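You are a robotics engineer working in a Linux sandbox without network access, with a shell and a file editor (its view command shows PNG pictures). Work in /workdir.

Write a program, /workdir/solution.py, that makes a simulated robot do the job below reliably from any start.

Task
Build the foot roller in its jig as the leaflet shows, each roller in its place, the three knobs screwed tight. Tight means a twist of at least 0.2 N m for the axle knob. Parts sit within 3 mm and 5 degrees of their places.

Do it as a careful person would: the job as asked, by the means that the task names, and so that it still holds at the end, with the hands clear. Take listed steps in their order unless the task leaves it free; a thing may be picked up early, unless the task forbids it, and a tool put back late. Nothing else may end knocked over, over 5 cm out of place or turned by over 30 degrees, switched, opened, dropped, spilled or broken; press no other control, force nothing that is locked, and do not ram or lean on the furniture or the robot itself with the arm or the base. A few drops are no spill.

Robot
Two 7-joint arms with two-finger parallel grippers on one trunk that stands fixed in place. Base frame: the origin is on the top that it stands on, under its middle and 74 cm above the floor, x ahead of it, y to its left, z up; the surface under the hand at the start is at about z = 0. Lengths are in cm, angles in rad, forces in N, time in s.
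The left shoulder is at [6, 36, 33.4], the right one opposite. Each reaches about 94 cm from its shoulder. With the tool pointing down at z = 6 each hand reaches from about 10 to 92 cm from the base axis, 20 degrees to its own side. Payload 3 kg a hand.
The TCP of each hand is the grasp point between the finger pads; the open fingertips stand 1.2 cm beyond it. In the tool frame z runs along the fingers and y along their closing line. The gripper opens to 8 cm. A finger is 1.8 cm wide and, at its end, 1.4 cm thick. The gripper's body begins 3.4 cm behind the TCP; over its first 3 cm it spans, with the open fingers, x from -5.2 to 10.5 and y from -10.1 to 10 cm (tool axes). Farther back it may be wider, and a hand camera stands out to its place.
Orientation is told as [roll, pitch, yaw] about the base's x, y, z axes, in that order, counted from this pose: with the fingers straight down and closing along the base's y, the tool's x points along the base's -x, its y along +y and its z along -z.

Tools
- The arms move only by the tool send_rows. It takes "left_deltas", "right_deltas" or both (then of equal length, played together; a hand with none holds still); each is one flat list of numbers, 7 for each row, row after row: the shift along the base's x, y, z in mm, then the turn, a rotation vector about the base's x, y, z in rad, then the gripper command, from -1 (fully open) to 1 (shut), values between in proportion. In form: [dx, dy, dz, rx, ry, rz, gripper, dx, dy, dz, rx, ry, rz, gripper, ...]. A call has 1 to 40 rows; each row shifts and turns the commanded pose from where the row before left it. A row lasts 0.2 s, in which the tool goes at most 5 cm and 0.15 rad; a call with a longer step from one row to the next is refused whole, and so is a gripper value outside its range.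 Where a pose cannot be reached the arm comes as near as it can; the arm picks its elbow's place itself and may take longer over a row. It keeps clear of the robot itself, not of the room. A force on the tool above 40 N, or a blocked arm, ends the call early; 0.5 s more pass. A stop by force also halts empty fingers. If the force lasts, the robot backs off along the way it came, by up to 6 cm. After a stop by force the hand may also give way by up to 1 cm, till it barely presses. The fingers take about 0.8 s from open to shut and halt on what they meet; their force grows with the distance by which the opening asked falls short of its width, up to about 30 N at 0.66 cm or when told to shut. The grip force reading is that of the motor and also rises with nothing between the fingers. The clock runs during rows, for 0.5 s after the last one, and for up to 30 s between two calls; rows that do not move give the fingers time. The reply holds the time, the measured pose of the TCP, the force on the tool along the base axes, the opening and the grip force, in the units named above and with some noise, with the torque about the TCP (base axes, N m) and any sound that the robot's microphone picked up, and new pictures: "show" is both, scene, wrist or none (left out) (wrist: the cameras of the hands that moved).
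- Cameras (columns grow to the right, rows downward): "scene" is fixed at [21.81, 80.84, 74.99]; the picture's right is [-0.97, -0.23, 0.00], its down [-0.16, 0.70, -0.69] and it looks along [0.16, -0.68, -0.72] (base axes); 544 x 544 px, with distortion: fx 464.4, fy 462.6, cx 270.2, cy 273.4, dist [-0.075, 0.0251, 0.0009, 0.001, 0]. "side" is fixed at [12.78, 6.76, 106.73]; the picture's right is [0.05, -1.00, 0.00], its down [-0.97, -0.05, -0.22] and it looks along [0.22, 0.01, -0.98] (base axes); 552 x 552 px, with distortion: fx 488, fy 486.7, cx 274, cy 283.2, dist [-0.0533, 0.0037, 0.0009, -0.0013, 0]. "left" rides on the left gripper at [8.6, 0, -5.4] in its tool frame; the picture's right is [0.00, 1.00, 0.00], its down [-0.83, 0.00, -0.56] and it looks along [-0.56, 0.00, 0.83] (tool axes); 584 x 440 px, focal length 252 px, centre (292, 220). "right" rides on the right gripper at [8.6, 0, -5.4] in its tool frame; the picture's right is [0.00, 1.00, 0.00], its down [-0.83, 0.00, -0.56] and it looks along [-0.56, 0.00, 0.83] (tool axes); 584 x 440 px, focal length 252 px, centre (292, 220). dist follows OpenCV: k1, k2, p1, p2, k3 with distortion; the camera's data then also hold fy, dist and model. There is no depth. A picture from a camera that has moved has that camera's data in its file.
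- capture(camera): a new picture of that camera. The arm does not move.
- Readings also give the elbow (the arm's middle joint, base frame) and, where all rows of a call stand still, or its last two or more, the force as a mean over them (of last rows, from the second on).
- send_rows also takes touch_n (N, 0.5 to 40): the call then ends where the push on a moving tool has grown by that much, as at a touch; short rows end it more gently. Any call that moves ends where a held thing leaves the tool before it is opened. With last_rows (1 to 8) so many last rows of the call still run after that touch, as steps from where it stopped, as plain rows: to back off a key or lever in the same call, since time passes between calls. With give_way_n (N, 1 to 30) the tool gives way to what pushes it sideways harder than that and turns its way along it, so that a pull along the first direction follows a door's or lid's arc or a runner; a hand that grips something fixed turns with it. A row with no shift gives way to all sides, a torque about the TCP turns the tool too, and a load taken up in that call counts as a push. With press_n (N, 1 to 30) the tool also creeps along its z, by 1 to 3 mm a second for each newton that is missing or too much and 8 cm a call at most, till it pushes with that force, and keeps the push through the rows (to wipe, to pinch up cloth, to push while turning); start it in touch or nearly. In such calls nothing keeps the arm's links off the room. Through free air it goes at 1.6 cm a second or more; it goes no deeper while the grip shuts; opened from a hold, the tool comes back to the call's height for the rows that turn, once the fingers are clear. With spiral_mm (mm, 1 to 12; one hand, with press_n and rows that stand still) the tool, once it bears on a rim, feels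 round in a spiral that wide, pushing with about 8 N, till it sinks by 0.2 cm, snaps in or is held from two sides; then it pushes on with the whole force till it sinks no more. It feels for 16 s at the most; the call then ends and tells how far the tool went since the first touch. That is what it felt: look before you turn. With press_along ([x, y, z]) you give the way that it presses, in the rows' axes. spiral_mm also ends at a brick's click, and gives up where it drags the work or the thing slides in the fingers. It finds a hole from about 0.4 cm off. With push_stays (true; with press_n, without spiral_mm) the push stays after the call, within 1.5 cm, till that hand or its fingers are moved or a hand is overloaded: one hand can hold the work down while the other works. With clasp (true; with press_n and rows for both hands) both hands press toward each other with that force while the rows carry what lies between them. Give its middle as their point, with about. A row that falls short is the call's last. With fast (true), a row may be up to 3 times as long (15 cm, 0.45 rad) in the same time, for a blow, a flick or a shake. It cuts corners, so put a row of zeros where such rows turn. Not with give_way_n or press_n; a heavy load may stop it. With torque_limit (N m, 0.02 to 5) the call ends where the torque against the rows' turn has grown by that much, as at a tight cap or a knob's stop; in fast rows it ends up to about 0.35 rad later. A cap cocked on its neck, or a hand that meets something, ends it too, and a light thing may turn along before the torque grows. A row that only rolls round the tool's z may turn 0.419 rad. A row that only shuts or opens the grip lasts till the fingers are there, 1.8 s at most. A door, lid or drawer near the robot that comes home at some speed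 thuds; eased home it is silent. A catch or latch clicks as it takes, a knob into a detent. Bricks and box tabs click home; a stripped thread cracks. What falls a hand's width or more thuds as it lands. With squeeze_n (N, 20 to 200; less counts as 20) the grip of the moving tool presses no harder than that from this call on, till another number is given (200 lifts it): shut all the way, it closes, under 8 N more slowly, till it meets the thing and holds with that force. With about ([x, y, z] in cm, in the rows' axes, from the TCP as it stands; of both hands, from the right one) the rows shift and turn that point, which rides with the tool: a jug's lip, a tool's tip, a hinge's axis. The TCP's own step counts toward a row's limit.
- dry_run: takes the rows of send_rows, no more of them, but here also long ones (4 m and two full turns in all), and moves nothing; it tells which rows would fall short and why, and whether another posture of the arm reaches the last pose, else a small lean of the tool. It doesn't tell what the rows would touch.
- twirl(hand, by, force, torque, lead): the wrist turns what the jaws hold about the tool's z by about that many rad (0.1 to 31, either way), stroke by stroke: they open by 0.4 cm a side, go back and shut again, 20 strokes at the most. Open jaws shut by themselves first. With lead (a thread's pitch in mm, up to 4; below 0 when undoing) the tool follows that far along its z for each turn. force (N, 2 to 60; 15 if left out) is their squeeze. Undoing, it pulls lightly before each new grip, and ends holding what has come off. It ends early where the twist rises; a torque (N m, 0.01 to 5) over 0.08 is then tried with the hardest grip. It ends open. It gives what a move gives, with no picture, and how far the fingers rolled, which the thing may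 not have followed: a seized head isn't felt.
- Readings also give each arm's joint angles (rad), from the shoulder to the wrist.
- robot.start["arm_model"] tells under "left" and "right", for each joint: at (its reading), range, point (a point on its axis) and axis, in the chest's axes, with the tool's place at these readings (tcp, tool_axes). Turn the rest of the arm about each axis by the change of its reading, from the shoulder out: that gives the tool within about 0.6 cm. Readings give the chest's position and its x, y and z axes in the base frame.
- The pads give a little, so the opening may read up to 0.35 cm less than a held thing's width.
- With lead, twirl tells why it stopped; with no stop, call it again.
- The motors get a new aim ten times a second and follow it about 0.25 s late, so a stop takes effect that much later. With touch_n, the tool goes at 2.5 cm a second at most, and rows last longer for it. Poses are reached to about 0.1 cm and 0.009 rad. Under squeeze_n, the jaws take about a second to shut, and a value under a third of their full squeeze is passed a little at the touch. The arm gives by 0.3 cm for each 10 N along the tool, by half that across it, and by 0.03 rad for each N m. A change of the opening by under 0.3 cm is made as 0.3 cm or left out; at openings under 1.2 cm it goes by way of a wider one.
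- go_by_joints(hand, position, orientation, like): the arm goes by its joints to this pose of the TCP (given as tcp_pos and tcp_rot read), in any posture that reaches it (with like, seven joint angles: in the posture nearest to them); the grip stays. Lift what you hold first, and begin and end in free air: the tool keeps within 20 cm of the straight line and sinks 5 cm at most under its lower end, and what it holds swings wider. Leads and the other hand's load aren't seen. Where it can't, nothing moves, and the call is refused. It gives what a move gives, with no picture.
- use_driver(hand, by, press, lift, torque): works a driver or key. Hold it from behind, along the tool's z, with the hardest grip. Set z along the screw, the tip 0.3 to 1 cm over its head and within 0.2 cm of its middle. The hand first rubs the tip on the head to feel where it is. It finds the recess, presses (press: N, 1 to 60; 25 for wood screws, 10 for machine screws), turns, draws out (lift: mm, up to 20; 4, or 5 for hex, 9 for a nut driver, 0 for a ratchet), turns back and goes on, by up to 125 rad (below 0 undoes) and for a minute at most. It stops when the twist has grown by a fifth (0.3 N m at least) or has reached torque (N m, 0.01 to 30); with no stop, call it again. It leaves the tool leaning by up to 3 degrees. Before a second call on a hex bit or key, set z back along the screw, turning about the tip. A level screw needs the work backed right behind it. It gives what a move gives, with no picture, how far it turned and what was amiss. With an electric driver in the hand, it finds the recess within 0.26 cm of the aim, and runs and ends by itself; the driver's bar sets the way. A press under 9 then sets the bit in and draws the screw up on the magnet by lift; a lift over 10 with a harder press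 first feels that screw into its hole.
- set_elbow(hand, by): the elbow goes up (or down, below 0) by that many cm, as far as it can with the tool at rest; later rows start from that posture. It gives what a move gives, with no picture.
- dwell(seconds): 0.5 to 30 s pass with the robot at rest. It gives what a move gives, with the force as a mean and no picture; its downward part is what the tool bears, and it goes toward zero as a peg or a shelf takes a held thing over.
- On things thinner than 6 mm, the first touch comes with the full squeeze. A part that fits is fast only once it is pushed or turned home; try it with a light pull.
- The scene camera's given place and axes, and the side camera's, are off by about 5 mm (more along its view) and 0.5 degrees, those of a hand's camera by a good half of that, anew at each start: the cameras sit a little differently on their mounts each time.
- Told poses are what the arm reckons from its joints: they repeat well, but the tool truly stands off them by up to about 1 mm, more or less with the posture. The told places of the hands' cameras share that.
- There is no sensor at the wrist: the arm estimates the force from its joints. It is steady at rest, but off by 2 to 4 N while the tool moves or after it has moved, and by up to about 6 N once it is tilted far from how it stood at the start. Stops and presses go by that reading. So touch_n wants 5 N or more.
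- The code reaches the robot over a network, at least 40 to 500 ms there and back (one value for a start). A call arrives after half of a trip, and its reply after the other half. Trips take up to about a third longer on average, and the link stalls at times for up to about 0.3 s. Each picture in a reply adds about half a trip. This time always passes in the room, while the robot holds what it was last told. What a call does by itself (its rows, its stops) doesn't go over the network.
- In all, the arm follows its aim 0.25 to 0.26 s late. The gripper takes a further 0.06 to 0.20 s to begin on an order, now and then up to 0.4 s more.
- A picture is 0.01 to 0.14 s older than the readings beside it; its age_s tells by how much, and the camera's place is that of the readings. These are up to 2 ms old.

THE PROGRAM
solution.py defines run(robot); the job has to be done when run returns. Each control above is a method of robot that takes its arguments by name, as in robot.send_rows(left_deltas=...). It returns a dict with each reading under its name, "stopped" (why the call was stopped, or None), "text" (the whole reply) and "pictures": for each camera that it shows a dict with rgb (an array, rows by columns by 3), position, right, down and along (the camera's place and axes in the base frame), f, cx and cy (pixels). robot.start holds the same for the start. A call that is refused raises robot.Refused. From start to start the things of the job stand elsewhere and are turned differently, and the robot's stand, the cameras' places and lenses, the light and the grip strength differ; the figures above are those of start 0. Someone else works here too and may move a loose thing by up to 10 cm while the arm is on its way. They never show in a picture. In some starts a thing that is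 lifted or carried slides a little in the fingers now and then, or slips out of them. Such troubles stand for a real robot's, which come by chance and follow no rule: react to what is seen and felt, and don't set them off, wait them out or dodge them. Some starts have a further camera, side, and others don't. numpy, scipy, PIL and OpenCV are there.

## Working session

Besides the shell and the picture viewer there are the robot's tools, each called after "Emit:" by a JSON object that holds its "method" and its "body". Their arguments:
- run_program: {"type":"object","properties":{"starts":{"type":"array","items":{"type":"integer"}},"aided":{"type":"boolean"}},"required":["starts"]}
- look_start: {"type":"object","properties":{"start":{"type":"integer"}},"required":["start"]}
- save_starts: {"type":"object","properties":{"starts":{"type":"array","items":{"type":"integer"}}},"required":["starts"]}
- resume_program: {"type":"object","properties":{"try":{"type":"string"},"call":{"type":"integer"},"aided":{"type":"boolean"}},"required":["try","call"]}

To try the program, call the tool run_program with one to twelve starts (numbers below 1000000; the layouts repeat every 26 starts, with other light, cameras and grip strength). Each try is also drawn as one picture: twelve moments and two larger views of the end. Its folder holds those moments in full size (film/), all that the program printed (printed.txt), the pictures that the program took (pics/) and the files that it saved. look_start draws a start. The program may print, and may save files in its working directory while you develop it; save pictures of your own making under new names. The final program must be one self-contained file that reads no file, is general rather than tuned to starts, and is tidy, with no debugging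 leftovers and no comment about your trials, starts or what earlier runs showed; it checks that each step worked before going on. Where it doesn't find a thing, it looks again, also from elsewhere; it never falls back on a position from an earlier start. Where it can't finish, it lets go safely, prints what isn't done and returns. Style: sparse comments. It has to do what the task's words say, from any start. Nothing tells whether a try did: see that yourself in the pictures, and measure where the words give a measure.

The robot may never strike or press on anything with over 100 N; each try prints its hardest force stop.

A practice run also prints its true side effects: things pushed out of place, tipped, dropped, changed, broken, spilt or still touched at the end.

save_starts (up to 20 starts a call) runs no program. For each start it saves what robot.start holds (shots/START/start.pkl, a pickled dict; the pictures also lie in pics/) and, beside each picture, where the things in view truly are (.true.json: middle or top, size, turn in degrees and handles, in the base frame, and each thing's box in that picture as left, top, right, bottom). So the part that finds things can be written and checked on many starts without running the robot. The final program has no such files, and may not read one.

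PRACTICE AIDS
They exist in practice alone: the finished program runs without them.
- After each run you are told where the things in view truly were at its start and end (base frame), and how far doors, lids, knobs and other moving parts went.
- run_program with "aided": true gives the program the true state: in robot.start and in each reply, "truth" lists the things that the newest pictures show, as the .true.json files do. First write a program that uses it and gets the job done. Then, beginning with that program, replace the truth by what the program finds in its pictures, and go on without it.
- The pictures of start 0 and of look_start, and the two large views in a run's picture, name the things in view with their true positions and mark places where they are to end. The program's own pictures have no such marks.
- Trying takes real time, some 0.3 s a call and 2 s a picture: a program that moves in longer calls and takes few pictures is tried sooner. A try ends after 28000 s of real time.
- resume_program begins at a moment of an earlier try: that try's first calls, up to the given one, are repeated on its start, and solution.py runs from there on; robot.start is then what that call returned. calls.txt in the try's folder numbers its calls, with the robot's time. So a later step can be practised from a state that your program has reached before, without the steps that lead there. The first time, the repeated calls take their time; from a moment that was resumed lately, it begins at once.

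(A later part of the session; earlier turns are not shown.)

Emit:
{"method": "run_program", "body": {"starts": [1000,1001,1002,1003,1004,1005,1006,1007,1008,1009,1010,1011], "aided": false}}

```text
start 1000: the program ran to its end; ended at 1176 s after 491 calls; force stops 0; side effects: none; picture: runs/035_start1000/film.png
truly, at the start (base frame, cm): axle board middle [25.5, 35.8, 7.5], turned 117.0 degrees; side board middle [21.0, 54.9, 0.8], turned -165.0 degrees; fluted roller middle [6.5, -11.4, 1.8], turned 152.0 degrees; studded roller middle [21.6, 7.4, 1.8], turned -7.0 degrees; fluted roller middle [46.3, -11.6, 1.8], turned -18.0 degrees; studded roller middle [30.8, 1.5, 1.8], turned -32.0 degrees; ridged roller middle [22.4, -12.1, 1.8], turned 23.0 degrees; studded roller middle [38.5, -3.1, 1.8], turned 24.0 degrees; fluted roller middle [35.3, -13.0, 1.8], turned 175.0 degrees; studded roller middle [22.4, 18.2, 1.8], turned -98.0 degrees; fluted roller middle [47.6, 1.9, 1.8], turned -95.0 degrees; axle knob middle [48.1, 18.5, 0.9], turned -70.0 degrees; axle knob middle [15.3, 24.2, 0.9], turned -71.0 degrees; axle knob middle [10.0, 7.7, 0.9], turned -106.0 degrees; foot roller leaflet middle [66.1, 18.6, 13.3], turned -88.0 degrees
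truly, at the end (base frame, cm): axle board middle [37.5, 16.0, 8.3], turned 90.0 degrees; side board middle [37.5, 16.1, 14.1], turned 89.0 degrees; fluted roller middle [37.5, 21.8, 11.4], turned 151.0 degrees; studded roller middle [37.5, 21.8, 7.8], turned 97.0 degrees; fluted roller middle [37.5, 21.8, 4.2], turned -47.0 degrees; studded roller middle [37.4, 16.0, 11.4], turned -151.0 degrees; ridged roller middle [37.4, 16.0, 7.8], turned -67.0 degrees; studded roller middle [37.4, 10.2, 7.8], turned -99.0 degrees; fluted roller middle [37.4, 10.2, 11.4], turned 131.0 degrees; studded roller middle [37.5, 16.0, 4.2], turned 172.0 degrees; fluted roller middle [37.5, 10.3, 4.2], turned -79.0 degrees; axle knob middle [37.5, 10.2, 15.8], turned 164.0 degrees; axle knob middle [37.5, 21.8, 15.8], turned 72.0 degrees; axle knob middle [37.5, 16.0, 15.8], turned 108.0 degrees
Trying again: the fluted part slipped out of the fingers.
Trying again: the side board part slipped out of the fingers.
Trying again: the side board part slipped out of the fingers.
The foot roller is built and its three knobs are tight.

start 1001: the program ran to its end; ended at 1075 s after 395 calls; force stops 0; side effects: none; picture: runs/035_start1001/film.png
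truly, at the start (base frame, cm): axle board middle [49.5, 13.0, 7.5], turned -81.0 degrees; side board middle [33.4, 31.8, 0.8], turned -81.0 degrees; fluted roller middle [50.4, -45.3, 1.8], turned 68.0 degrees; studded roller middle [30.6, -24.6, 1.8], turned 143.0 degrees; fluted roller middle [48.3, -20.0, 1.8], turned 30.0 degrees; studded roller middle [24.2, -16.8, 1.8], turned 125.0 degrees; ridged roller middle [42.5, -44.7, 1.8], turned -142.0 degrees; studded roller middle [25.1, -32.7, 1.8], turned -65.0 degrees; fluted roller middle [22.3, -3.8, 1.8], turned -20.0 degrees; studded roller middle [56.1, -24.0, 1.8], turned -81.0 degrees; fluted roller middle [8.8, -6.9, 1.8], turned -68.0 degrees; axle knob middle [24.3, 7.8, 0.9], turned -60.0 degrees; axle knob middle [41.0, 17.3, 0.9], turned 179.0 degrees; axle knob middle [41.2, -19.7, 0.9], turned 38.0 degrees; foot roller leaflet middle [66.1, 8.4, 13.3], turned -90.0 degrees
truly, at the end (base frame, cm): axle board middle [37.5, 1.0, 8.3], turned -90.0 degrees; side board middle [37.5, 1.1, 14.1], turned -91.0 degrees; fluted roller middle [37.4, -4.8, 11.4], turned 8.0 degrees; studded roller middle [37.4, -4.8, 7.8], turned 83.0 degrees; fluted roller middle [37.4, -4.7, 4.2], turned 119.0 degrees; studded roller middle [37.6, 6.8, 7.8], turned -72.0 degrees; ridged roller middle [37.5, 1.0, 7.8], turned 139.0 degrees; studded roller middle [37.5, 1.0, 11.4], turned 10.0 degrees; fluted roller middle [37.5, 6.8, 4.2], turned -96.0 degrees; studded roller middle [37.5, 1.1, 4.2], turned -171.0 degrees; fluted roller middle [37.5, 6.8, 11.4], turned 37.0 degrees; axle knob middle [37.5, -4.8, 15.8], turned 152.0 degrees; axle knob middle [37.5, 6.8, 15.8], turned -177.0 degrees; axle knob middle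 [37.5, 1.0, 15.8], turned 165.0 degrees; foot roller leaflet middle [66.1, 8.4, 13.3], turned -90.0 degrees
The foot roller is built and its three knobs are tight.

start 1002: the program ran to its end; ended at 1085 s after 412 calls; force stops 0; side effects: none; picture: runs/035_start1002/film.png
truly, at the start (base frame, cm): axle board middle [28.2, 36.0, 7.5], turned -88.0 degrees; side board middle [48.1, 33.1, 0.8], turned 27.0 degrees; fluted roller middle [38.8, -35.4, 1.8], turned 101.0 degrees; studded roller middle [37.2, -26.2, 1.8], turned -52.0 degrees; fluted roller middle [22.7, -38.3, 1.8], turned -4.0 degrees; studded roller middle [23.2, 10.4, 1.8], turned -5.0 degrees; ridged roller middle [29.0, -19.1, 1.8], turned 141.0 degrees; studded roller middle [29.2, -5.7, 1.8], turned 1.0 degrees; fluted roller middle [20.4, -18.5, 1.8], turned -98.0 degrees; studded roller middle [19.3, -27.3, 1.8], turned 16.0 degrees; fluted roller middle [28.6, -30.3, 1.8], turned -66.0 degrees; axle knob middle [21.5, 22.8, 0.9], turned -154.0 degrees; axle knob middle [14.0, 10.5, 0.9], turned -98.0 degrees; axle knob middle [18.3, -4.0, 0.9], turned 103.0 degrees; foot roller leaflet middle [55.0, 0.6, 13.3], turned -88.0 degrees
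truly, at the end (base frame, cm): axle board middle [37.5, 6.0, 8.3], turned -90.0 degrees; side board middle [37.6, 6.0, 14.1], turned -89.0 degrees; fluted roller middle [37.6, 0.2, 4.2], turned 117.0 degrees; studded roller middle [37.5, 11.8, 7.8], turned -66.0 degrees; fluted roller middle [37.4, 11.8, 11.4], turned 45.0 degrees; studded roller middle [37.6, 0.2, 7.8], turned -47.0 degrees; ridged roller middle [37.5, 6.0, 7.8], turned 55.0 degrees; studded roller middle [37.5, 6.0, 4.2], turned -73.0 degrees; fluted roller middle [37.5, 11.9, 4.2], turned -68.0 degrees; studded roller middle [37.5, 6.0, 11.4], turned 76.0 degrees; fluted roller middle [37.6, 0.2, 11.4], turned -143.0 degrees; axle knob middle [37.5, 0.2, 15.8], turned 152.0 degrees; axle knob middle [37.5, 11.8, 15.8], turned 151.0 degrees; axle knob middle [37.5, 6.0, 15.8], turned 16.0 degrees; foot roller leaflet middle [55.0, 0.6, 13.3], turned -88.0 degrees
The foot roller is built and its three knobs are tight.

start 1003: the program ran to its end; ended at 1050 s after 418 calls; force stops 0; side effects: none; picture: runs/035_start1003/film.png
truly, at the start (base frame, cm): axle board middle [17.7, 27.0, 7.5], turned 88.0 degrees; side board middle [41.2, 31.6, 0.8], turned 14.0 degrees; fluted roller middle [48.4, -2.6, 1.8], turned -128.0 degrees; studded roller middle [25.2, -26.7, 1.8], turned -73.0 degrees; fluted roller middle [44.2, -19.6, 1.8], turned 4.0 degrees; studded roller middle [27.7, -17.3, 1.8], turned -11.0 degrees; ridged roller middle [15.9, -17.9, 1.8], turned -31.0 degrees; studded roller middle [31.2, -40.2, 1.8], turned 121.0 degrees; fluted roller middle [53.1, -18.9, 1.8], turned 3.0 degrees; studded roller middle [48.0, -12.5, 1.8], turned -102.0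 degrees; fluted roller middle [16.2, -6.3, 1.8], turned -138.0 degrees; axle knob middle [49.6, 12.3, 0.9], turned -171.0 degrees; axle knob middle [35.8, -9.6, 0.9], turned 13.0 degrees; axle knob middle [26.3, 16.7, 0.9], turned 74.0 degrees; foot roller leaflet middle [65.0, 14.2, 13.3], turned -89.0 degrees
truly, at the end (base frame, cm): axle board middle [37.5, 6.0, 8.3], turned 90.0 degrees; side board middle [37.5, 6.0, 14.1], turned -91.0 degrees; fluted roller middle [37.5, 0.2, 11.4], turned -173.0 degrees; studded roller middle [37.6, 11.8, 7.8], turned -30.0 degrees; fluted roller middle [37.5, 0.2, 4.2], turned 48.0 degrees; studded roller middle [37.5, 0.1, 7.8], turned -130.0 degrees; ridged roller middle [37.6, 6.0, 7.8], turned 0.0 degrees; studded roller middle [37.5, 5.9, 11.4], turned 15.0 degrees; fluted roller middle [37.6, 11.7, 4.2], turned -73.0 degrees; studded roller middle [37.5, 5.9, 4.2], turned -178.0 degrees; fluted roller middle [37.6, 11.8, 11.4], turned 162.0 degrees; axle knob middle [37.5, 0.2, 15.8], turned 92.0 degrees; axle knob middle [37.5, 11.8, 15.8], turned 7.0 degrees; axle knob middle [37.5, 6.0, 15.8], turned 143.0 degrees
The foot roller is built and its three knobs are tight.

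start 1004: the program ran to its end; ended at 1408 s after 445 calls; force stops 0; side effects: none; picture: runs/035_start1004/film.png
truly, at the start (base frame, cm): axle board middle [26.8, 41.8, 7.5], turned -107.0 degrees; side board middle [21.3, 21.6, 0.8], turned 2.0 degrees; fluted roller middle [39.4, -33.2, 1.8], turned 52.0 degrees; studded roller middle [22.8, -14.2, 1.8], turned -152.0 degrees; fluted roller middle [28.5, 7.2, 1.8], turned -162.0 degrees; studded roller middle [21.4, 13.2, 1.8], turned 160.0 degrees; ridged roller middle [14.6, -22.1, 1.8], turned 43.0 degrees; studded roller middle [53.8, -21.2, 1.8], turned -135.0 degrees; fluted roller middle [33.7, -9.4, 1.8], turned -177.0 degrees; studded roller middle [24.1, -26.0, 1.8], turned -51.0 degrees; fluted roller middle [16.8, 5.6, 1.8], turned -2.0 degrees; axle knob middle [42.1, 21.1, 0.9], turned -118.0 degrees; axle knob middle [42.3, 32.8, 0.9], turned -149.0 degrees; axle knob middle [29.3, -19.4, 0.9], turned 24.0 degrees; foot roller leaflet middle [57.9, 9.1, 13.3], turned -91.0 degrees
truly, at the end (base frame, cm): axle board middle [37.5, 6.0, 8.3], turned -90.0 degrees; side board middle [37.4, 6.0, 14.1], turned -90.0 degrees; fluted roller middle [37.4, 11.7, 4.2], turned -7.0 degrees; studded roller middle [37.5, 6.0, 4.2], turned 88.0 degrees; fluted roller middle [37.5, 11.8, 11.4], turned 107.0 degrees; studded roller middle [37.5, 11.8, 7.8], turned -5.0 degrees; ridged roller middle [37.5, 6.0, 7.8], turned 72.0 degrees; studded roller middle [37.5, 6.0, 11.4], turned -135.0 degrees; fluted roller middle [37.6, 0.2, 4.2], turned 169.0 degrees; studded roller middle [37.6, 0.2, 7.8], turned 10.0 degrees; fluted roller middle [37.6, 0.2, 11.4], turned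 59.0 degrees; axle knob middle [37.5, 11.8, 15.8], turned 131.0 degrees; axle knob middle [37.5, 0.2, 15.8], turned 108.0 degrees; axle knob middle [37.5, 6.0, 15.8], turned 108.0 degrees
The foot roller is built and its three knobs are tight.

start 1005: the program ran to its end; ended at 1165 s after 438 calls; force stops 0; side effects: none; picture: runs/035_start1005/film.png
truly, at the start (base frame, cm): axle board middle [27.1, 51.2, 7.5], turned -126.0 degrees; side board middle [42.8, 39.7, 0.8], turned 94.0 degrees; fluted roller middle [42.0, -17.5, 1.8], turned 90.0 degrees; studded roller middle [22.5, 35.2, 1.8], turned -87.0 degrees; fluted roller middle [39.9, -4.0, 1.8], turned -137.0 degrees; studded roller middle [37.6, -27.8, 1.8], turned 122.0 degrees; ridged roller middle [15.9, -19.3, 1.8], turned -172.0 degrees; studded roller middle [32.2, 0.0, 1.8], turned -100.0 degrees; fluted roller middle [11.4, 4.9, 1.8], turned 98.0 degrees; studded roller middle [25.4, 4.6, 1.8], turned -98.0 degrees; fluted roller middle [22.8, -8.4, 1.8], turned 159.0 degrees; axle knob middle [44.8, 23.7, 0.9], turned 171.0 degrees; axle knob middle [27.3, 15.4, 0.9], turned -16.0 degrees; axle knob middle [27.8, -29.0, 0.9], turned -137.0 degrees; foot roller leaflet middle [66.5, 12.1, 13.3], turned -88.0 degrees
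truly, at the end (base frame, cm): axle board middle [37.5, 15.9, 8.3], turned -90.0 degrees; side board middle [37.5, 16.0, 14.1], turned -90.0 degrees; fluted roller middle [37.5, 10.1, 11.4], turned -32.0 degrees; studded roller middle [37.6, 21.8, 7.8], turned -178.0 degrees; fluted roller middle [37.5, 10.1, 4.2], turned -128.0 degrees; studded roller middle [37.5, 10.2, 7.8], turned -5.0 degrees; ridged roller middle [37.6, 15.9, 7.8], turned -142.0 degrees; studded roller middle [37.6, 16.0, 11.4], turned 140.0 degrees; fluted roller middle [37.6, 21.7, 11.4], turned 23.0 degrees; studded roller middle [37.6, 15.9, 4.2], turned 171.0 degrees; fluted roller middle [37.6, 21.7, 4.2], turned -111.0 degrees; axle knob middle [37.6, 21.7, 15.8], turned 88.0 degrees; axle knob middle [37.5, 10.1, 15.8], turned 61.0 degrees; axle knob middle [37.5, 15.9, 15.8], turned 151.0 degrees
The foot roller is built and its three knobs are tight.

start 1006: the program ran to its end; ended at 1084 s after 410 calls; force stops 0; side effects: none; picture: runs/035_start1006/film.png
truly, at the start (base frame, cm): axle board middle [27.4, 34.4, 7.5], turned -94.0 degrees; side board middle [47.4, 14.3, 0.8], turned -81.0 degrees; fluted roller middle [25.4, -0.2, 1.8], turned 0.0 degrees; studded roller middle [32.6, -20.3, 1.8], turned -102.0 degrees; fluted roller middle [30.9, -34.4, 1.8], turned 176.0 degrees; studded roller middle [46.5, -25.4, 1.8], turned -129.0 degrees; ridged roller middle [16.1, -23.4, 1.8], turned -70.0 degrees; studded roller middle [48.3, -5.3, 1.8], turned 145.0 degrees; fluted roller middle [17.4, 3.0, 1.8], turned -177.0 degrees; studded roller middle [41.3, -18.5, 1.8], turned -89.0 degrees; fluted roller middle [24.3, -14.4, 1.8], turned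 -80.0 degrees; axle knob middle [23.0, 17.3, 0.9], turned 11.0 degrees; axle knob middle [16.0, -15.4, 0.9], turned 44.0 degrees; axle knob middle [40.0, 27.0, 0.9], turned 135.0 degrees; foot roller leaflet middle [65.2, 9.1, 13.3], turned -93.0 degrees
truly, at the end (base frame, cm): axle board middle [37.5, 11.0, 8.3], turned -90.0 degrees; side board middle [37.5, 11.0, 14.1], turned -90.0 degrees; fluted roller middle [37.4, 5.1, 4.2], turned 0.0 degrees; studded roller middle [37.5, 11.0, 11.4], turned 151.0 degrees; fluted roller middle [37.4, 5.2, 11.4], turned 119.0 degrees; studded roller middle [37.5, 11.0, 4.2], turned -159.0 degrees; ridged roller middle [37.5, 10.9, 7.8], turned -26.0 degrees; studded roller middle [37.4, 5.1, 7.8], turned 25.0 degrees; fluted roller middle [37.5, 16.8, 11.4], turned -102.0 degrees; studded roller middle [37.5, 16.8, 7.8], turned -137.0 degrees; fluted roller middle [37.5, 16.7, 4.2], turned -170.0 degrees; axle knob middle [37.4, 5.2, 15.8], turned -148.0 degrees; axle knob middle [37.5, 11.0, 15.8], turned 12.0 degrees; axle knob middle [37.5, 16.8, 15.8], turned 129.0 degrees
The foot roller is built and its three knobs are tight.

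start 1007: the program ran to its end; ended at 1203 s after 464 calls; force stops 0; side effects: none; picture: runs/035_start1007/film.png
truly, at the start (base frame, cm): axle board middle [20.3, 7.0, 7.5], turned 27.0 degrees; side board middle [40.3, 9.6, 0.8], turned 62.0 degrees; fluted roller middle [34.7, -6.4, 1.8], turned -169.0 degrees; studded roller middle [12.1, -17.4, 1.8], turned -29.0 degrees; fluted roller middle [54.8, -67.7, 1.8], turned -108.0 degrees; studded roller middle [25.8, -49.8, 1.8], turned 165.0 degrees; ridged roller middle [46.8, -42.1, 1.8], turned 135.0 degrees; studded roller middle [27.0, -59.5, 1.8], turned 157.0 degrees; fluted roller middle [12.1, -50.0, 1.8], turned -124.0 degrees; studded roller middle [19.7, -61.3, 1.8], turned -17.0 degrees; fluted roller middle [35.9, -44.9, 1.8], turned -104.0 degrees; axle knob middle [25.0, -29.4, 0.9], turned -13.0 degrees; axle knob middle [48.2, -17.8, 0.9], turned -43.0 degrees; axle knob middle [25.2, -6.2, 0.9], turned 145.0 degrees; foot roller leaflet middle [63.6, -20.2, 13.3], turned -87.0 degrees
truly, at the end (base frame, cm): axle board middle [37.5, -24.0, 8.3], turned -90.0 degrees; side board middle [37.5, -24.0, 14.1], turned 89.0 degrees; fluted roller middle [37.4, -29.7, 4.2], turned 146.0 degrees; studded roller middle [37.4, -29.8, 7.8], turned -19.0 degrees; fluted roller middle [37.5, -18.2, 4.2], turned 86.0 degrees; studded roller middle [37.4, -24.0, 11.4], turned 134.0 degrees; ridged roller middle [37.5, -23.9, 7.8], turned 75.0 degrees; studded roller middle [37.5, -24.0, 4.2], turned -172.0 degrees; fluted roller middle [37.6, -18.2, 11.4], turned 148.0 degrees; studded roller middle [37.6, -18.2, 7.8], turned 111.0 degrees; fluted roller middle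 [37.4, -29.8, 11.4], turned -121.0 degrees; axle knob middle [37.5, -18.2, 15.8], turned 22.0 degrees; axle knob middle [37.5, -24.0, 15.8], turned -110.0 degrees; axle knob middle [37.5, -29.8, 15.8], turned -179.0 degrees; foot roller leaflet middle [63.6, -20.2, 13.3], turned -87.0 degrees
The foot roller is built and its three knobs are tight.

start 1008: the program ran to its end; ended at 1248 s after 403 calls; force stops 0; side effects: none; picture: runs/035_start1008/film.png
truly, at the start (base frame, cm): axle board middle [27.3, 41.9, 7.5], turned -71.0 degrees; side board middle [46.8, 43.9, 0.8], turned -54.0 degrees; fluted roller middle [32.1, -3.4, 1.8], turned -85.0 degrees; studded roller middle [21.7, -15.6, 1.8], turned 155.0 degrees; fluted roller middle [30.4, -12.0, 1.8], turned -4.0 degrees; studded roller middle [12.6, -18.9, 1.8], turned 101.0 degrees; ridged roller middle [22.0, -6.7, 1.8], turned 99.0 degrees; studded roller middle [40.5, -25.3, 1.8], turned 140.0 degrees; fluted roller middle [25.3, 10.1, 1.8], turned 93.0 degrees; studded roller middle [40.4, -15.5, 1.8], turned 133.0 degrees; fluted roller middle [42.4, -5.1, 1.8], turned -173.0 degrees; axle knob middle [17.4, 14.4, 0.9], turned -60.0 degrees; axle knob middle [22.5, 15.7, 0.9], turned -169.0 degrees; axle knob middle [44.1, 23.2, 0.9], turned 16.0 degrees; foot roller leaflet middle [58.4, 6.0, 13.3], turned -90.0 degrees
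truly, at the end (base frame, cm): axle board middle [37.5, 16.0, 8.3], turned -90.0 degrees; side board middle [37.6, 15.9, 14.1], turned 90.0 degrees; fluted roller middle [37.4, 21.8, 4.2], turned 156.0 degrees; studded roller middle [37.6, 10.1, 7.8], turned 38.0 degrees; fluted roller middle [37.6, 10.2, 11.4], turned -92.0 degrees; studded roller middle [37.5, 16.0, 11.4], turned 118.0 degrees; ridged roller middle [37.6, 16.0, 7.8], turned 69.0 degrees; studded roller middle [37.4, 21.8, 7.8], turned -172.0 degrees; fluted roller middle [37.6, 10.2, 4.2], turned 65.0 degrees; studded roller middle [37.5, 16.0, 4.2], turned 76.0 degrees; fluted roller middle [37.4, 21.8, 11.4], turned -95.0 degrees; axle knob middle [37.5, 21.8, 15.8], turned 19.0 degrees; axle knob middle [37.6, 10.2, 15.8], turned 50.0 degrees; axle knob middle [37.5, 16.0, 15.8], turned 109.0 degrees; foot roller leaflet middle [58.4, 6.0, 13.3], turned -90.0 degrees
The foot roller is built and its three knobs are tight.

start 1009: the program ran to its end; ended at 1116 s after 456 calls; force stops 0; side effects: none; picture: runs/035_start1009/film.png
truly, at the start (base frame, cm): axle board middle [17.0, 14.6, 7.5], turned 4.0 degrees; side board middle [42.4, 20.7, 0.8], turned -87.0 degrees; fluted roller middle [46.9, -36.4, 1.8], turned 43.0 degrees; studded roller middle [7.6, -10.3, 1.8], turned -162.0 degrees; fluted roller middle [21.3, -18.8, 1.8], turned -18.0 degrees; studded roller middle [29.9, -22.0, 1.8], turned -93.0 degrees; ridged roller middle [14.3, -19.1, 1.8], turned 172.0 degrees; studded roller middle [20.9, -29.7, 1.8], turned -141.0 degrees; fluted roller middle [33.8, -31.5, 1.8], turned 41.0 degrees; studded roller middle [22.8, 5.5, 1.8], turned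 -153.0 degrees; fluted roller middle [24.1, -52.4, 1.8], turned 55.0 degrees; axle knob middle [26.3, -4.7, 0.9], turned -45.0 degrees; axle knob middle [45.5, -22.1, 0.9], turned -77.0 degrees; axle knob middle [24.0, -37.4, 0.9], turned -8.0 degrees; foot roller leaflet middle [62.0, -9.0, 13.3], turned -90.0 degrees
truly, at the end (base frame, cm): axle board middle [32.5, -4.0, 8.3], turned 90.0 degrees; side board middle [32.5, -4.0, 14.1], turned -91.0 degrees; fluted roller middle [32.5, 1.8, 4.2], turned 133.0 degrees; studded roller middle [32.5, -3.9, 11.4], turned 47.0 degrees; fluted roller middle [32.4, -9.7, 4.2], turned -108.0 degrees; studded roller middle [32.4, -3.9, 4.2], turned -19.0 degrees; ridged roller middle [32.5, -3.9, 7.8], turned -159.0 degrees; studded roller middle [32.5, 1.9, 7.8], turned -66.0 degrees; fluted roller middle [32.4, -9.7, 11.4], turned -154.0 degrees; studded roller middle [32.4, -9.7, 7.8], turned 88.0 degrees; fluted roller middle [32.6, 1.8, 11.4], turned 176.0 degrees; axle knob middle [32.5, -9.8, 15.8], turned -26.0 degrees; axle knob middle [32.5, -4.0, 15.8], turned 19.0 degrees; axle knob middle [32.5, 1.8, 15.8], turned 48.0 degrees
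The foot roller is built and its three knobs are tight.

start 1010: the program ran to its end; ended at 621 s after 396 calls; force stops 0; side effects: roller on the floor; picture: runs/035_start1010/film.png
truly, at the start (base frame, cm): axle board middle [21.7, 27.9, 7.5], turned -81.0 degrees; side board middle [46.1, 24.2, 0.8], turned -103.0 degrees; fluted roller middle [27.1, -3.8, 1.8], turned -99.0 degrees; studded roller middle [38.6, -49.7, 1.8], turned 179.0 degrees; fluted roller middle [23.7, -28.3, 1.8], turned 86.0 degrees; studded roller middle [35.3, -29.0, 1.8], turned 34.0 degrees; ridged roller middle [37.3, -21.2, 1.8], turned -160.0 degrees; studded roller middle [48.4, -3.0, 1.8], turned 14.0 degrees; fluted roller middle [17.0, 1.1, 1.8], turned -23.0 degrees; studded roller middle [5.3, -21.5, 1.8], turned -26.0 degrees; fluted roller middle [49.1, -17.7, 1.8], turned -120.0 degrees; axle knob middle [10.3, 17.4, 0.9], turned -42.0 degrees; axle knob middle [30.3, 13.0, 0.9], turned -133.0 degrees; axle knob middle [15.0, -6.0, 0.9], turned 18.0 degrees; foot roller leaflet middle [66.3, -10.3, 13.3], turned -88.0 degrees
truly, at the end (base frame, cm): axle board middle [37.5, -4.0, 8.3], turned -90.0 degrees; side board middle [46.1, 24.2, 0.8], turned -103.0 degrees; fluted roller middle [37.5, 1.8, 4.2], turned -174.0 degrees; studded roller middle [37.5, -4.0, 4.2], turned -2.0 degrees; fluted roller middle [23.7, -28.3, 1.8], turned 86.0 degrees; studded roller middle [37.5, -9.7, 7.8], turned -176.0 degrees; ridged roller middle [63.8, -60.2, -72.2], turned 48.0 degrees; studded roller middle [48.4, -3.0, 1.8], turned 14.0 degrees; fluted roller middle [17.0, 1.1, 1.8], turned -23.0 degrees; studded roller middle [5.3,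 -21.5, 1.8], turned -26.0 degrees; fluted roller middle [37.5, -9.8, 4.2], turned -75.0 degrees; axle knob middle [10.3, 17.4, 0.9], turned -42.0 degrees; axle knob middle [30.3, 13.0, 0.9], turned -133.0 degrees; axle knob middle [15.0, -6.0, 0.9], turned 18.0 degrees
Trying again: the ridged part slipped out of the fingers.
Trying again: no ridged part is in reach.
Trying again: no ridged part is in reach.
Trying again: no ridged part is in reach.
Trying again: no ridged part is in reach.
Trying again: no ridged part is in reach.
Trying again: no ridged part is in reach.
Stopped: no ridged part is in reach. Not fitted: ridged, studded, fluted, studded, fluted, side board, knob, knob, knob

start 1011: the program ran to its end; ended at 1460 s after 627 calls; force stops 0; side effects: none; picture: runs/035_start1011/film.png
truly, at the start (base frame, cm): axle board middle [27.7, 3.6, 7.5], turned 88.0 degrees; side board middle [36.7, 4.2, 0.8], turned -94.0 degrees; fluted roller middle [24.2, -40.2, 1.8], turned -91.0 degrees; studded roller middle [11.6, -64.9, 1.8], turned -5.0 degrees; fluted roller middle [34.9, -51.2, 1.8], turned 86.0 degrees; studded roller middle [24.7, -19.8, 1.8], turned -149.0 degrees; ridged roller middle [30.7, -40.5, 1.8], turned -6.0 degrees; studded roller middle [26.5, -69.1, 1.8], turned 6.0 degrees; fluted roller middle [19.6, -47.6, 1.8], turned 58.0 degrees; studded roller middle [22.6, -31.4, 1.8], turned 66.0 degrees; fluted roller middle [38.1, -43.9, 1.8], turned 38.0 degrees; axle knob middle [51.9, -6.5, 0.9], turned 2.0 degrees; axle knob middle [47.6, -25.4, 0.9], turned 75.0 degrees; axle knob middle [16.8, -54.6, 0.9], turned 8.0 degrees; foot roller leaflet middle [63.2, -31.6, 13.3], turned -98.0 degrees
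truly, at the end (base frame, cm): axle board middle [37.5, -24.0, 8.3], turned 90.0 degrees; side board middle [37.5, -24.0, 14.1], turned -90.0 degrees; fluted roller middle [37.6, -29.8, 11.4], turned -74.0 degrees; studded roller middle [37.4, -18.2, 7.8], turned 87.0 degrees; fluted roller middle [37.6, -29.9, 4.2], turned 102.0 degrees; studded roller middle [37.5, -24.0, 4.2], turned 106.0 degrees; ridged roller middle [37.5, -24.0, 7.8], turned -65.0 degrees; studded roller middle [37.6, -29.8, 7.8], turned 45.0 degrees; fluted roller middle [37.4, -18.2, 11.4], turned 97.0 degrees; studded roller middle [37.5, -24.0, 11.4], turned -67.0 degrees; fluted roller middle [37.4, -18.3, 4.2], turned 143.0 degrees; axle knob middle [37.5, -24.0, 15.8], turned -68.0 degrees; axle knob middle [37.5, -29.8, 15.8], turned 64.0 degrees; axle knob middle [37.5, -18.2, 15.8], turned -70.0 degrees
Trying again: the studded part has shifted in the fingers.
Trying again: the studded part slipped out of the fingers.
Trying again: the fluted part slipped out of the fingers.
The foot roller is built and its three knobs are tight.
```

```bash
cd /workdir && cp solution.py sol_035.py; grep -n -i "left the tool\|thud" runs/035_start1010/calls.txt | head; sed -n '1,3p;160,185p' runs/035_start1010/calls.txt | cut -c1-230; ls runs/035_start1010/film runs/035_start1010/pics | tr '\n' ' ' | cut -c1-1500
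```

```text
1 1.3 s send_rows
2 2.5 s send_rows
3 5.4 s go_by_joints
160 231.4 s send_rows
161 232.5 s send_rows
162 234.3 s go_by_joints
163 234.3 s capture
164 236.9 s go_by_joints
165 237.0 s capture
166 239.3 s go_by_joints
167 239.4 s capture
168 241.3 s go_by_joints
169 241.4 s capture
170 244.6 s go_by_joints
171 246.7 s go_by_joints
172 246.7 s capture
173 250.1 s go_by_joints
174 250.2 s capture
175 253.2 s go_by_joints
176 253.3 s capture
177 255.2 s go_by_joints
178 255.2 s capture
179 258.4 s go_by_joints
180 258.5 s capture
181 262.1 s go_by_joints
182 262.1 s capture
183 265.1 s go_by_joints
184 265.1 s capture
185 269.0 s go_by_joints
runs/035_start1010/film: 00_0s.png 01_28s.png 02_58s.png 03_93s.png 04_116s.png 05_146s.png 06_183s.png 07_230s.png 08_290s.png 09_404s.png 10_504s.png 11_621s.png  runs/035_start1010/pics: 000_left.json 000_left.png 000_right.json 000_right.png 000_scene.json 000_scene.png 000_side.json 000_side.png 005_right.json 005_right.png 008_right.json 008_right.png 011_left.json 011_left.png 015_right.json 015_right.png 020_left.json 020_left.png 022_left.json 022_left.png 025_left.json 025_left.png 027_left.json 027_left.png 029_left.json 029_left.png 036_right.json 036_right.png 038_right.json 038_right.png 040_right.json 040_right.png 044_right.json 044_right.png 051_right.json 051_right.png 053_right.json 053_right.png 063_right.json 063_right.png 072_right.json 072_right.png 087_right.json 087_right.png 090_right.json 090_right.png 105_right.json 105_right.png 110_right.json 110_right.png 112_right.json 112_right.png 128_right.json 128_right.png 135_left.json 135_left.png 137_left.json 137_left.png 152_left.json 152_left.png 157_left.json 157_left.png 160_left.json 160_left.png 174_left.json 174_left.png 180_right.json 180_right.png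 182_right.json 182_right.png 193_left.json 193_left.png 195_right.json 195_right.png 197_left.json 197_left.png 199_right.json 199_right.png 203_right.json 203_right.png 205_right.json 205_right.png 207_left.json 207_left.png 209_right.json 209_right.png 212_left.json 212_left.png 214_right.json 214_right.png 216_left.json 216_left.png 218_right.json
```

View /workdir/runs/035_start1010/film.png

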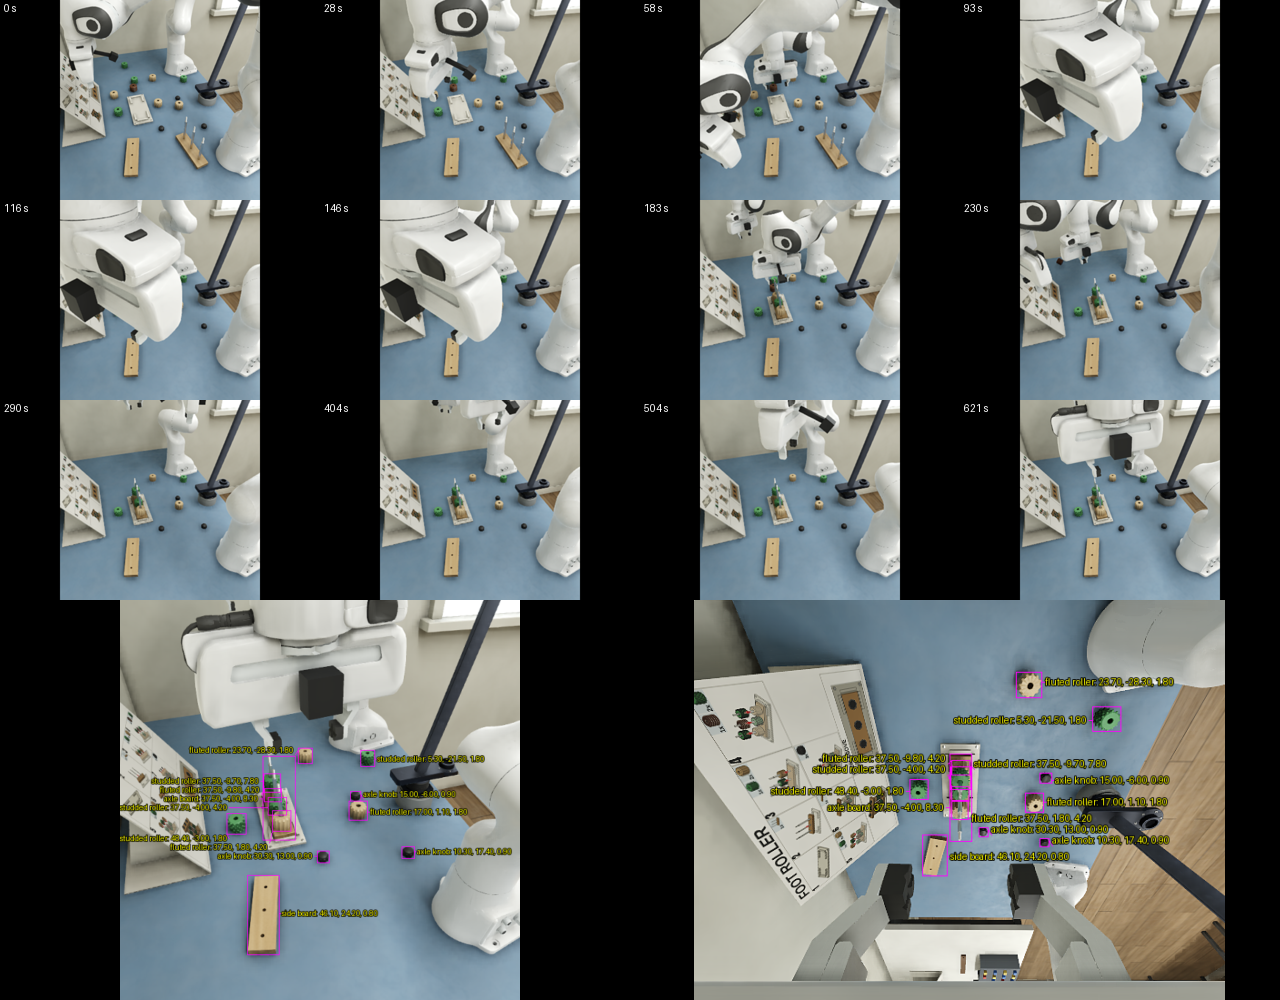

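```bash
cd /workdir && cmp solution.py sol_035.py && echo same && wc -l solution.py && ls runs | tail -5 && sed -n 1,140p solution.py
```

```text
same
1743 solution.py
035_start1007
035_start1008
035_start1009
035_start1010
035_start1011
"""Builds the foot roller: axle board into the jig, nine rollers, side board, three knobs."""
from collections import namedtuple
from contextlib import suppress

import cv2
import numpy as np
from scipy.sparse import csr_matrix
from scipy.sparse.csgraph import dijkstra
from scipy.spatial.distance import cdist
from scipy.spatial.transform import Rotation

HANDS = ("left", "right")
UP = np.array([0.0, 0.0, 1.0])
DOWN_POSE = np.diag([-1.0, 1.0, -1.0])

# The leaflet's order: three layers of rollers, each told from one end of the row to the other.
LAYERS = (("fluted", "studded", "fluted"), ("studded", "ridged", "studded"), ("fluted", "studded", "fluted"))
ROLLERS = ("fluted", "studded", "ridged")
BOARDS = ("axle board", "side board")
ROUND = (*ROLLERS, "knob")

# Sizes in cm.
JIG = (22.35, 9.57, 0.8)
FENCE_TOP = 1.7
BOARD = (17.6, 5.2, 1.6)
LEAFLET, LEAFLET_LEAN = (42.2, 19.0, 26.5), 14.7
PITCH = 5.73
AXLE_TOP, AXLE_SHOULDER = 15.05, 12.6
ROLLER_R, ROLLER_H, BORE_R = 2.2, 3.6, 0.55
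KNOB_R, KNOB_H = 1.35, 1.7
# The lean of an axle board that has toppled onto a long edge and the tips of its axles.
TOPPLED = 1.74


class Trouble(Exception):
    """A step did not work out."""


class Slipped(Trouble):
    """A part has left the fingers."""

    def __init__(self, kind, place):
        super().__init__(f"the {kind} part slipped out of the fingers")
        self.kind, self.place = kind, place


def heading(angle):
    return np.array([np.cos(angle), np.sin(angle), 0.0])


def wrap(angle, period=2 * np.pi):
    return (angle + period / 2) % period - period / 2


def turn(vector):
    return Rotation.from_rotvec(vector).as_matrix()


def turn_between(axes, goal):
    return Rotation.from_matrix(goal @ axes.T).as_rotvec()


def tool_axes(yaw, tilt=0.0):
    """Fingers down; a tilt above 0 swings them toward the camera's side."""
    return turn(UP * yaw) @ DOWN_POSE @ turn([0.0, tilt, 0.0])


def yaw_of(axes):
    return np.arctan2(-axes[..., 0, 1], axes[..., 1, 1])


def chain(a, b, radius, spacing=None):
    """Balls (x, y, z, radius) along a line."""
    a, b = np.asarray(a, float), np.asarray(b, float)
    count = int(np.ceil(np.linalg.norm(b - a) / (spacing or radius))) + 1
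    return np.c_[np.linspace(a, b, count), np.full(count, radius)]


HAND_BALLS = np.vstack([
    chain([0, -7, -7.2], [0, 7, -7.2], 3.3, 3.5),
    chain([0, -8.4, -5.3], [0, 8.4, -5.3], 1.9, 2.4), [[0, -9.3, -4.3, 1.0], [0, 9.3, -4.3, 1.0]],
    chain([-3.8, -4, -4.9], [-3.8, 4, -4.9], 1.7, 2.0),
    chain([-3.8, -4, -7.3], [-3.8, 4, -7.3], 1.8, 2.7),
    chain([3.5, 0, -9], [6.5, 0, -7.2], 1.1, 2.0),
    [[8.7, -0.6, -5.8, 2.3], [8.7, 0.6, -5.8, 2.3]],
])
MAST_BALLS = np.vstack([chain([0, 0, 11], [-14.5, 0, 83], 2.4, 2.8), chain([-9.5, 0, 9.5], [5.7, 0, 9.5], 2.8),
                        [[0, 0, 3, 5.5], [-13, 0, 90, 5.0], [-9, 0, 95, 8.0]]])
MAST_FOOT = [(-1.9, 0, 0, 8.7, 2.2, 0.5, 11.1), (0, 0, 0, 0, 0, 5.0, 6.5)]


def hand_depth(tilt):
    """How far a tilted hand reaches below its TCP: by a fingertip, its back or the camera."""
    return max(z * np.cos(tilt) - x * np.sin(tilt) for x, z in ((0.9, 1.2), (-0.9, 1.2), (-5.3, -4.5), (9.7, -5.0)))


def finger_balls(gap):
    return np.array([[x, side * (gap / 2 + out), z, radius] for side in (-1, 1) for x, out, z, radius in
                     ((-0.3, 0.7, 0.45, 0.75), (0.3, 0.7, 0.45, 0.75), (0, 1.0, -1.0, 1.05), (0, 1.6, -2.5, 1.25))])


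class Arm:
    """Kinematics of one arm and a hull of balls round it, for many postures at a time."""

    def __init__(self, start, hand):
        model, chest = start["arm_model"][hand], np.array(start["chest position"])
        self.at = np.array(model["at"])
        self.low, self.high = np.array(model["range"]).T
        self.point = np.array(model["point"]) + chest
        self.axis = np.array(model["axis"]) / np.linalg.norm(model["axis"], axis=1)[:, None]
        self.tcp = np.array(model["tcp"]) + chest
        self.axes = Rotation.from_matrix(np.transpose(model["tool_axes"])).as_matrix()
        self.sense = self.axis[0, 2]
        self.shoulder = self.point[0]

        p, a, foot = self.point, self.axis, self.shoulder * [1, 1, 0]
        fore = a[4] * np.sign(a[4] @ (p[4] - p[3]))
        tool, aside = self.axes[:, 2], self.sense * a[5]
        links = (
            (0, chain(foot + UP * 3, foot + UP * 9, 8.5)), (0, chain(foot + [-5, 0, 4], foot + [-9, 0, 3], 9.5)),
            (0, chain(foot + UP * 15, foot + UP * 25, 6.2)),
            (1, chain(p[0] - 6.5 * a[1], p[0] + 6.5 * a[1], 6.3)),
            (2, chain(p[0] + 0.25 * (p[2] - p[0]), p[0] + 0.85 * (p[2] - p[0]), 6.3)),
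            (3, chain(p[3] - 5.8 * a[3], p[3] + 5.8 * a[3], 6.0)),
            (4, chain(p[4] - 32 * fore, p[4] - 20 * fore, 6.1)),
            (5, chain(p[4] - 17 * fore + 5 * aside, p[4] - 6 * fore + 8 * aside, 4.0)),
            (5, chain(p[4] - 0.5 * aside, p[4] + 8 * aside, 5.0)),
            (6, chain(p[6] - 14 * tool, p[6] - 2 * tool, 4.9, 4.0)),
        )
        self.link = np.concatenate([[k] * len(balls) for k, balls in links])
        self.hull = np.vstack([balls for _, balls in links])

    def frames(self, q):
        rot, shift = np.tile(np.eye(3), (len(q), 1, 1)), np.zeros((len(q), 3))
        rots, shifts = [rot], [shift]
        for j in range(7):
            cross, angle = np.cross(np.eye(3), self.axis[j]), (q[:, j] - self.at[j])[:, None, None]
            step = np.eye(3) + np.sin(angle) * cross + (1 - np.cos(angle)) * (cross @ cross)
            shift = shift + np.einsum("nij,nj->ni", rot, self.point[j] - step @ self.point[j])
            rot = rot @ step
```

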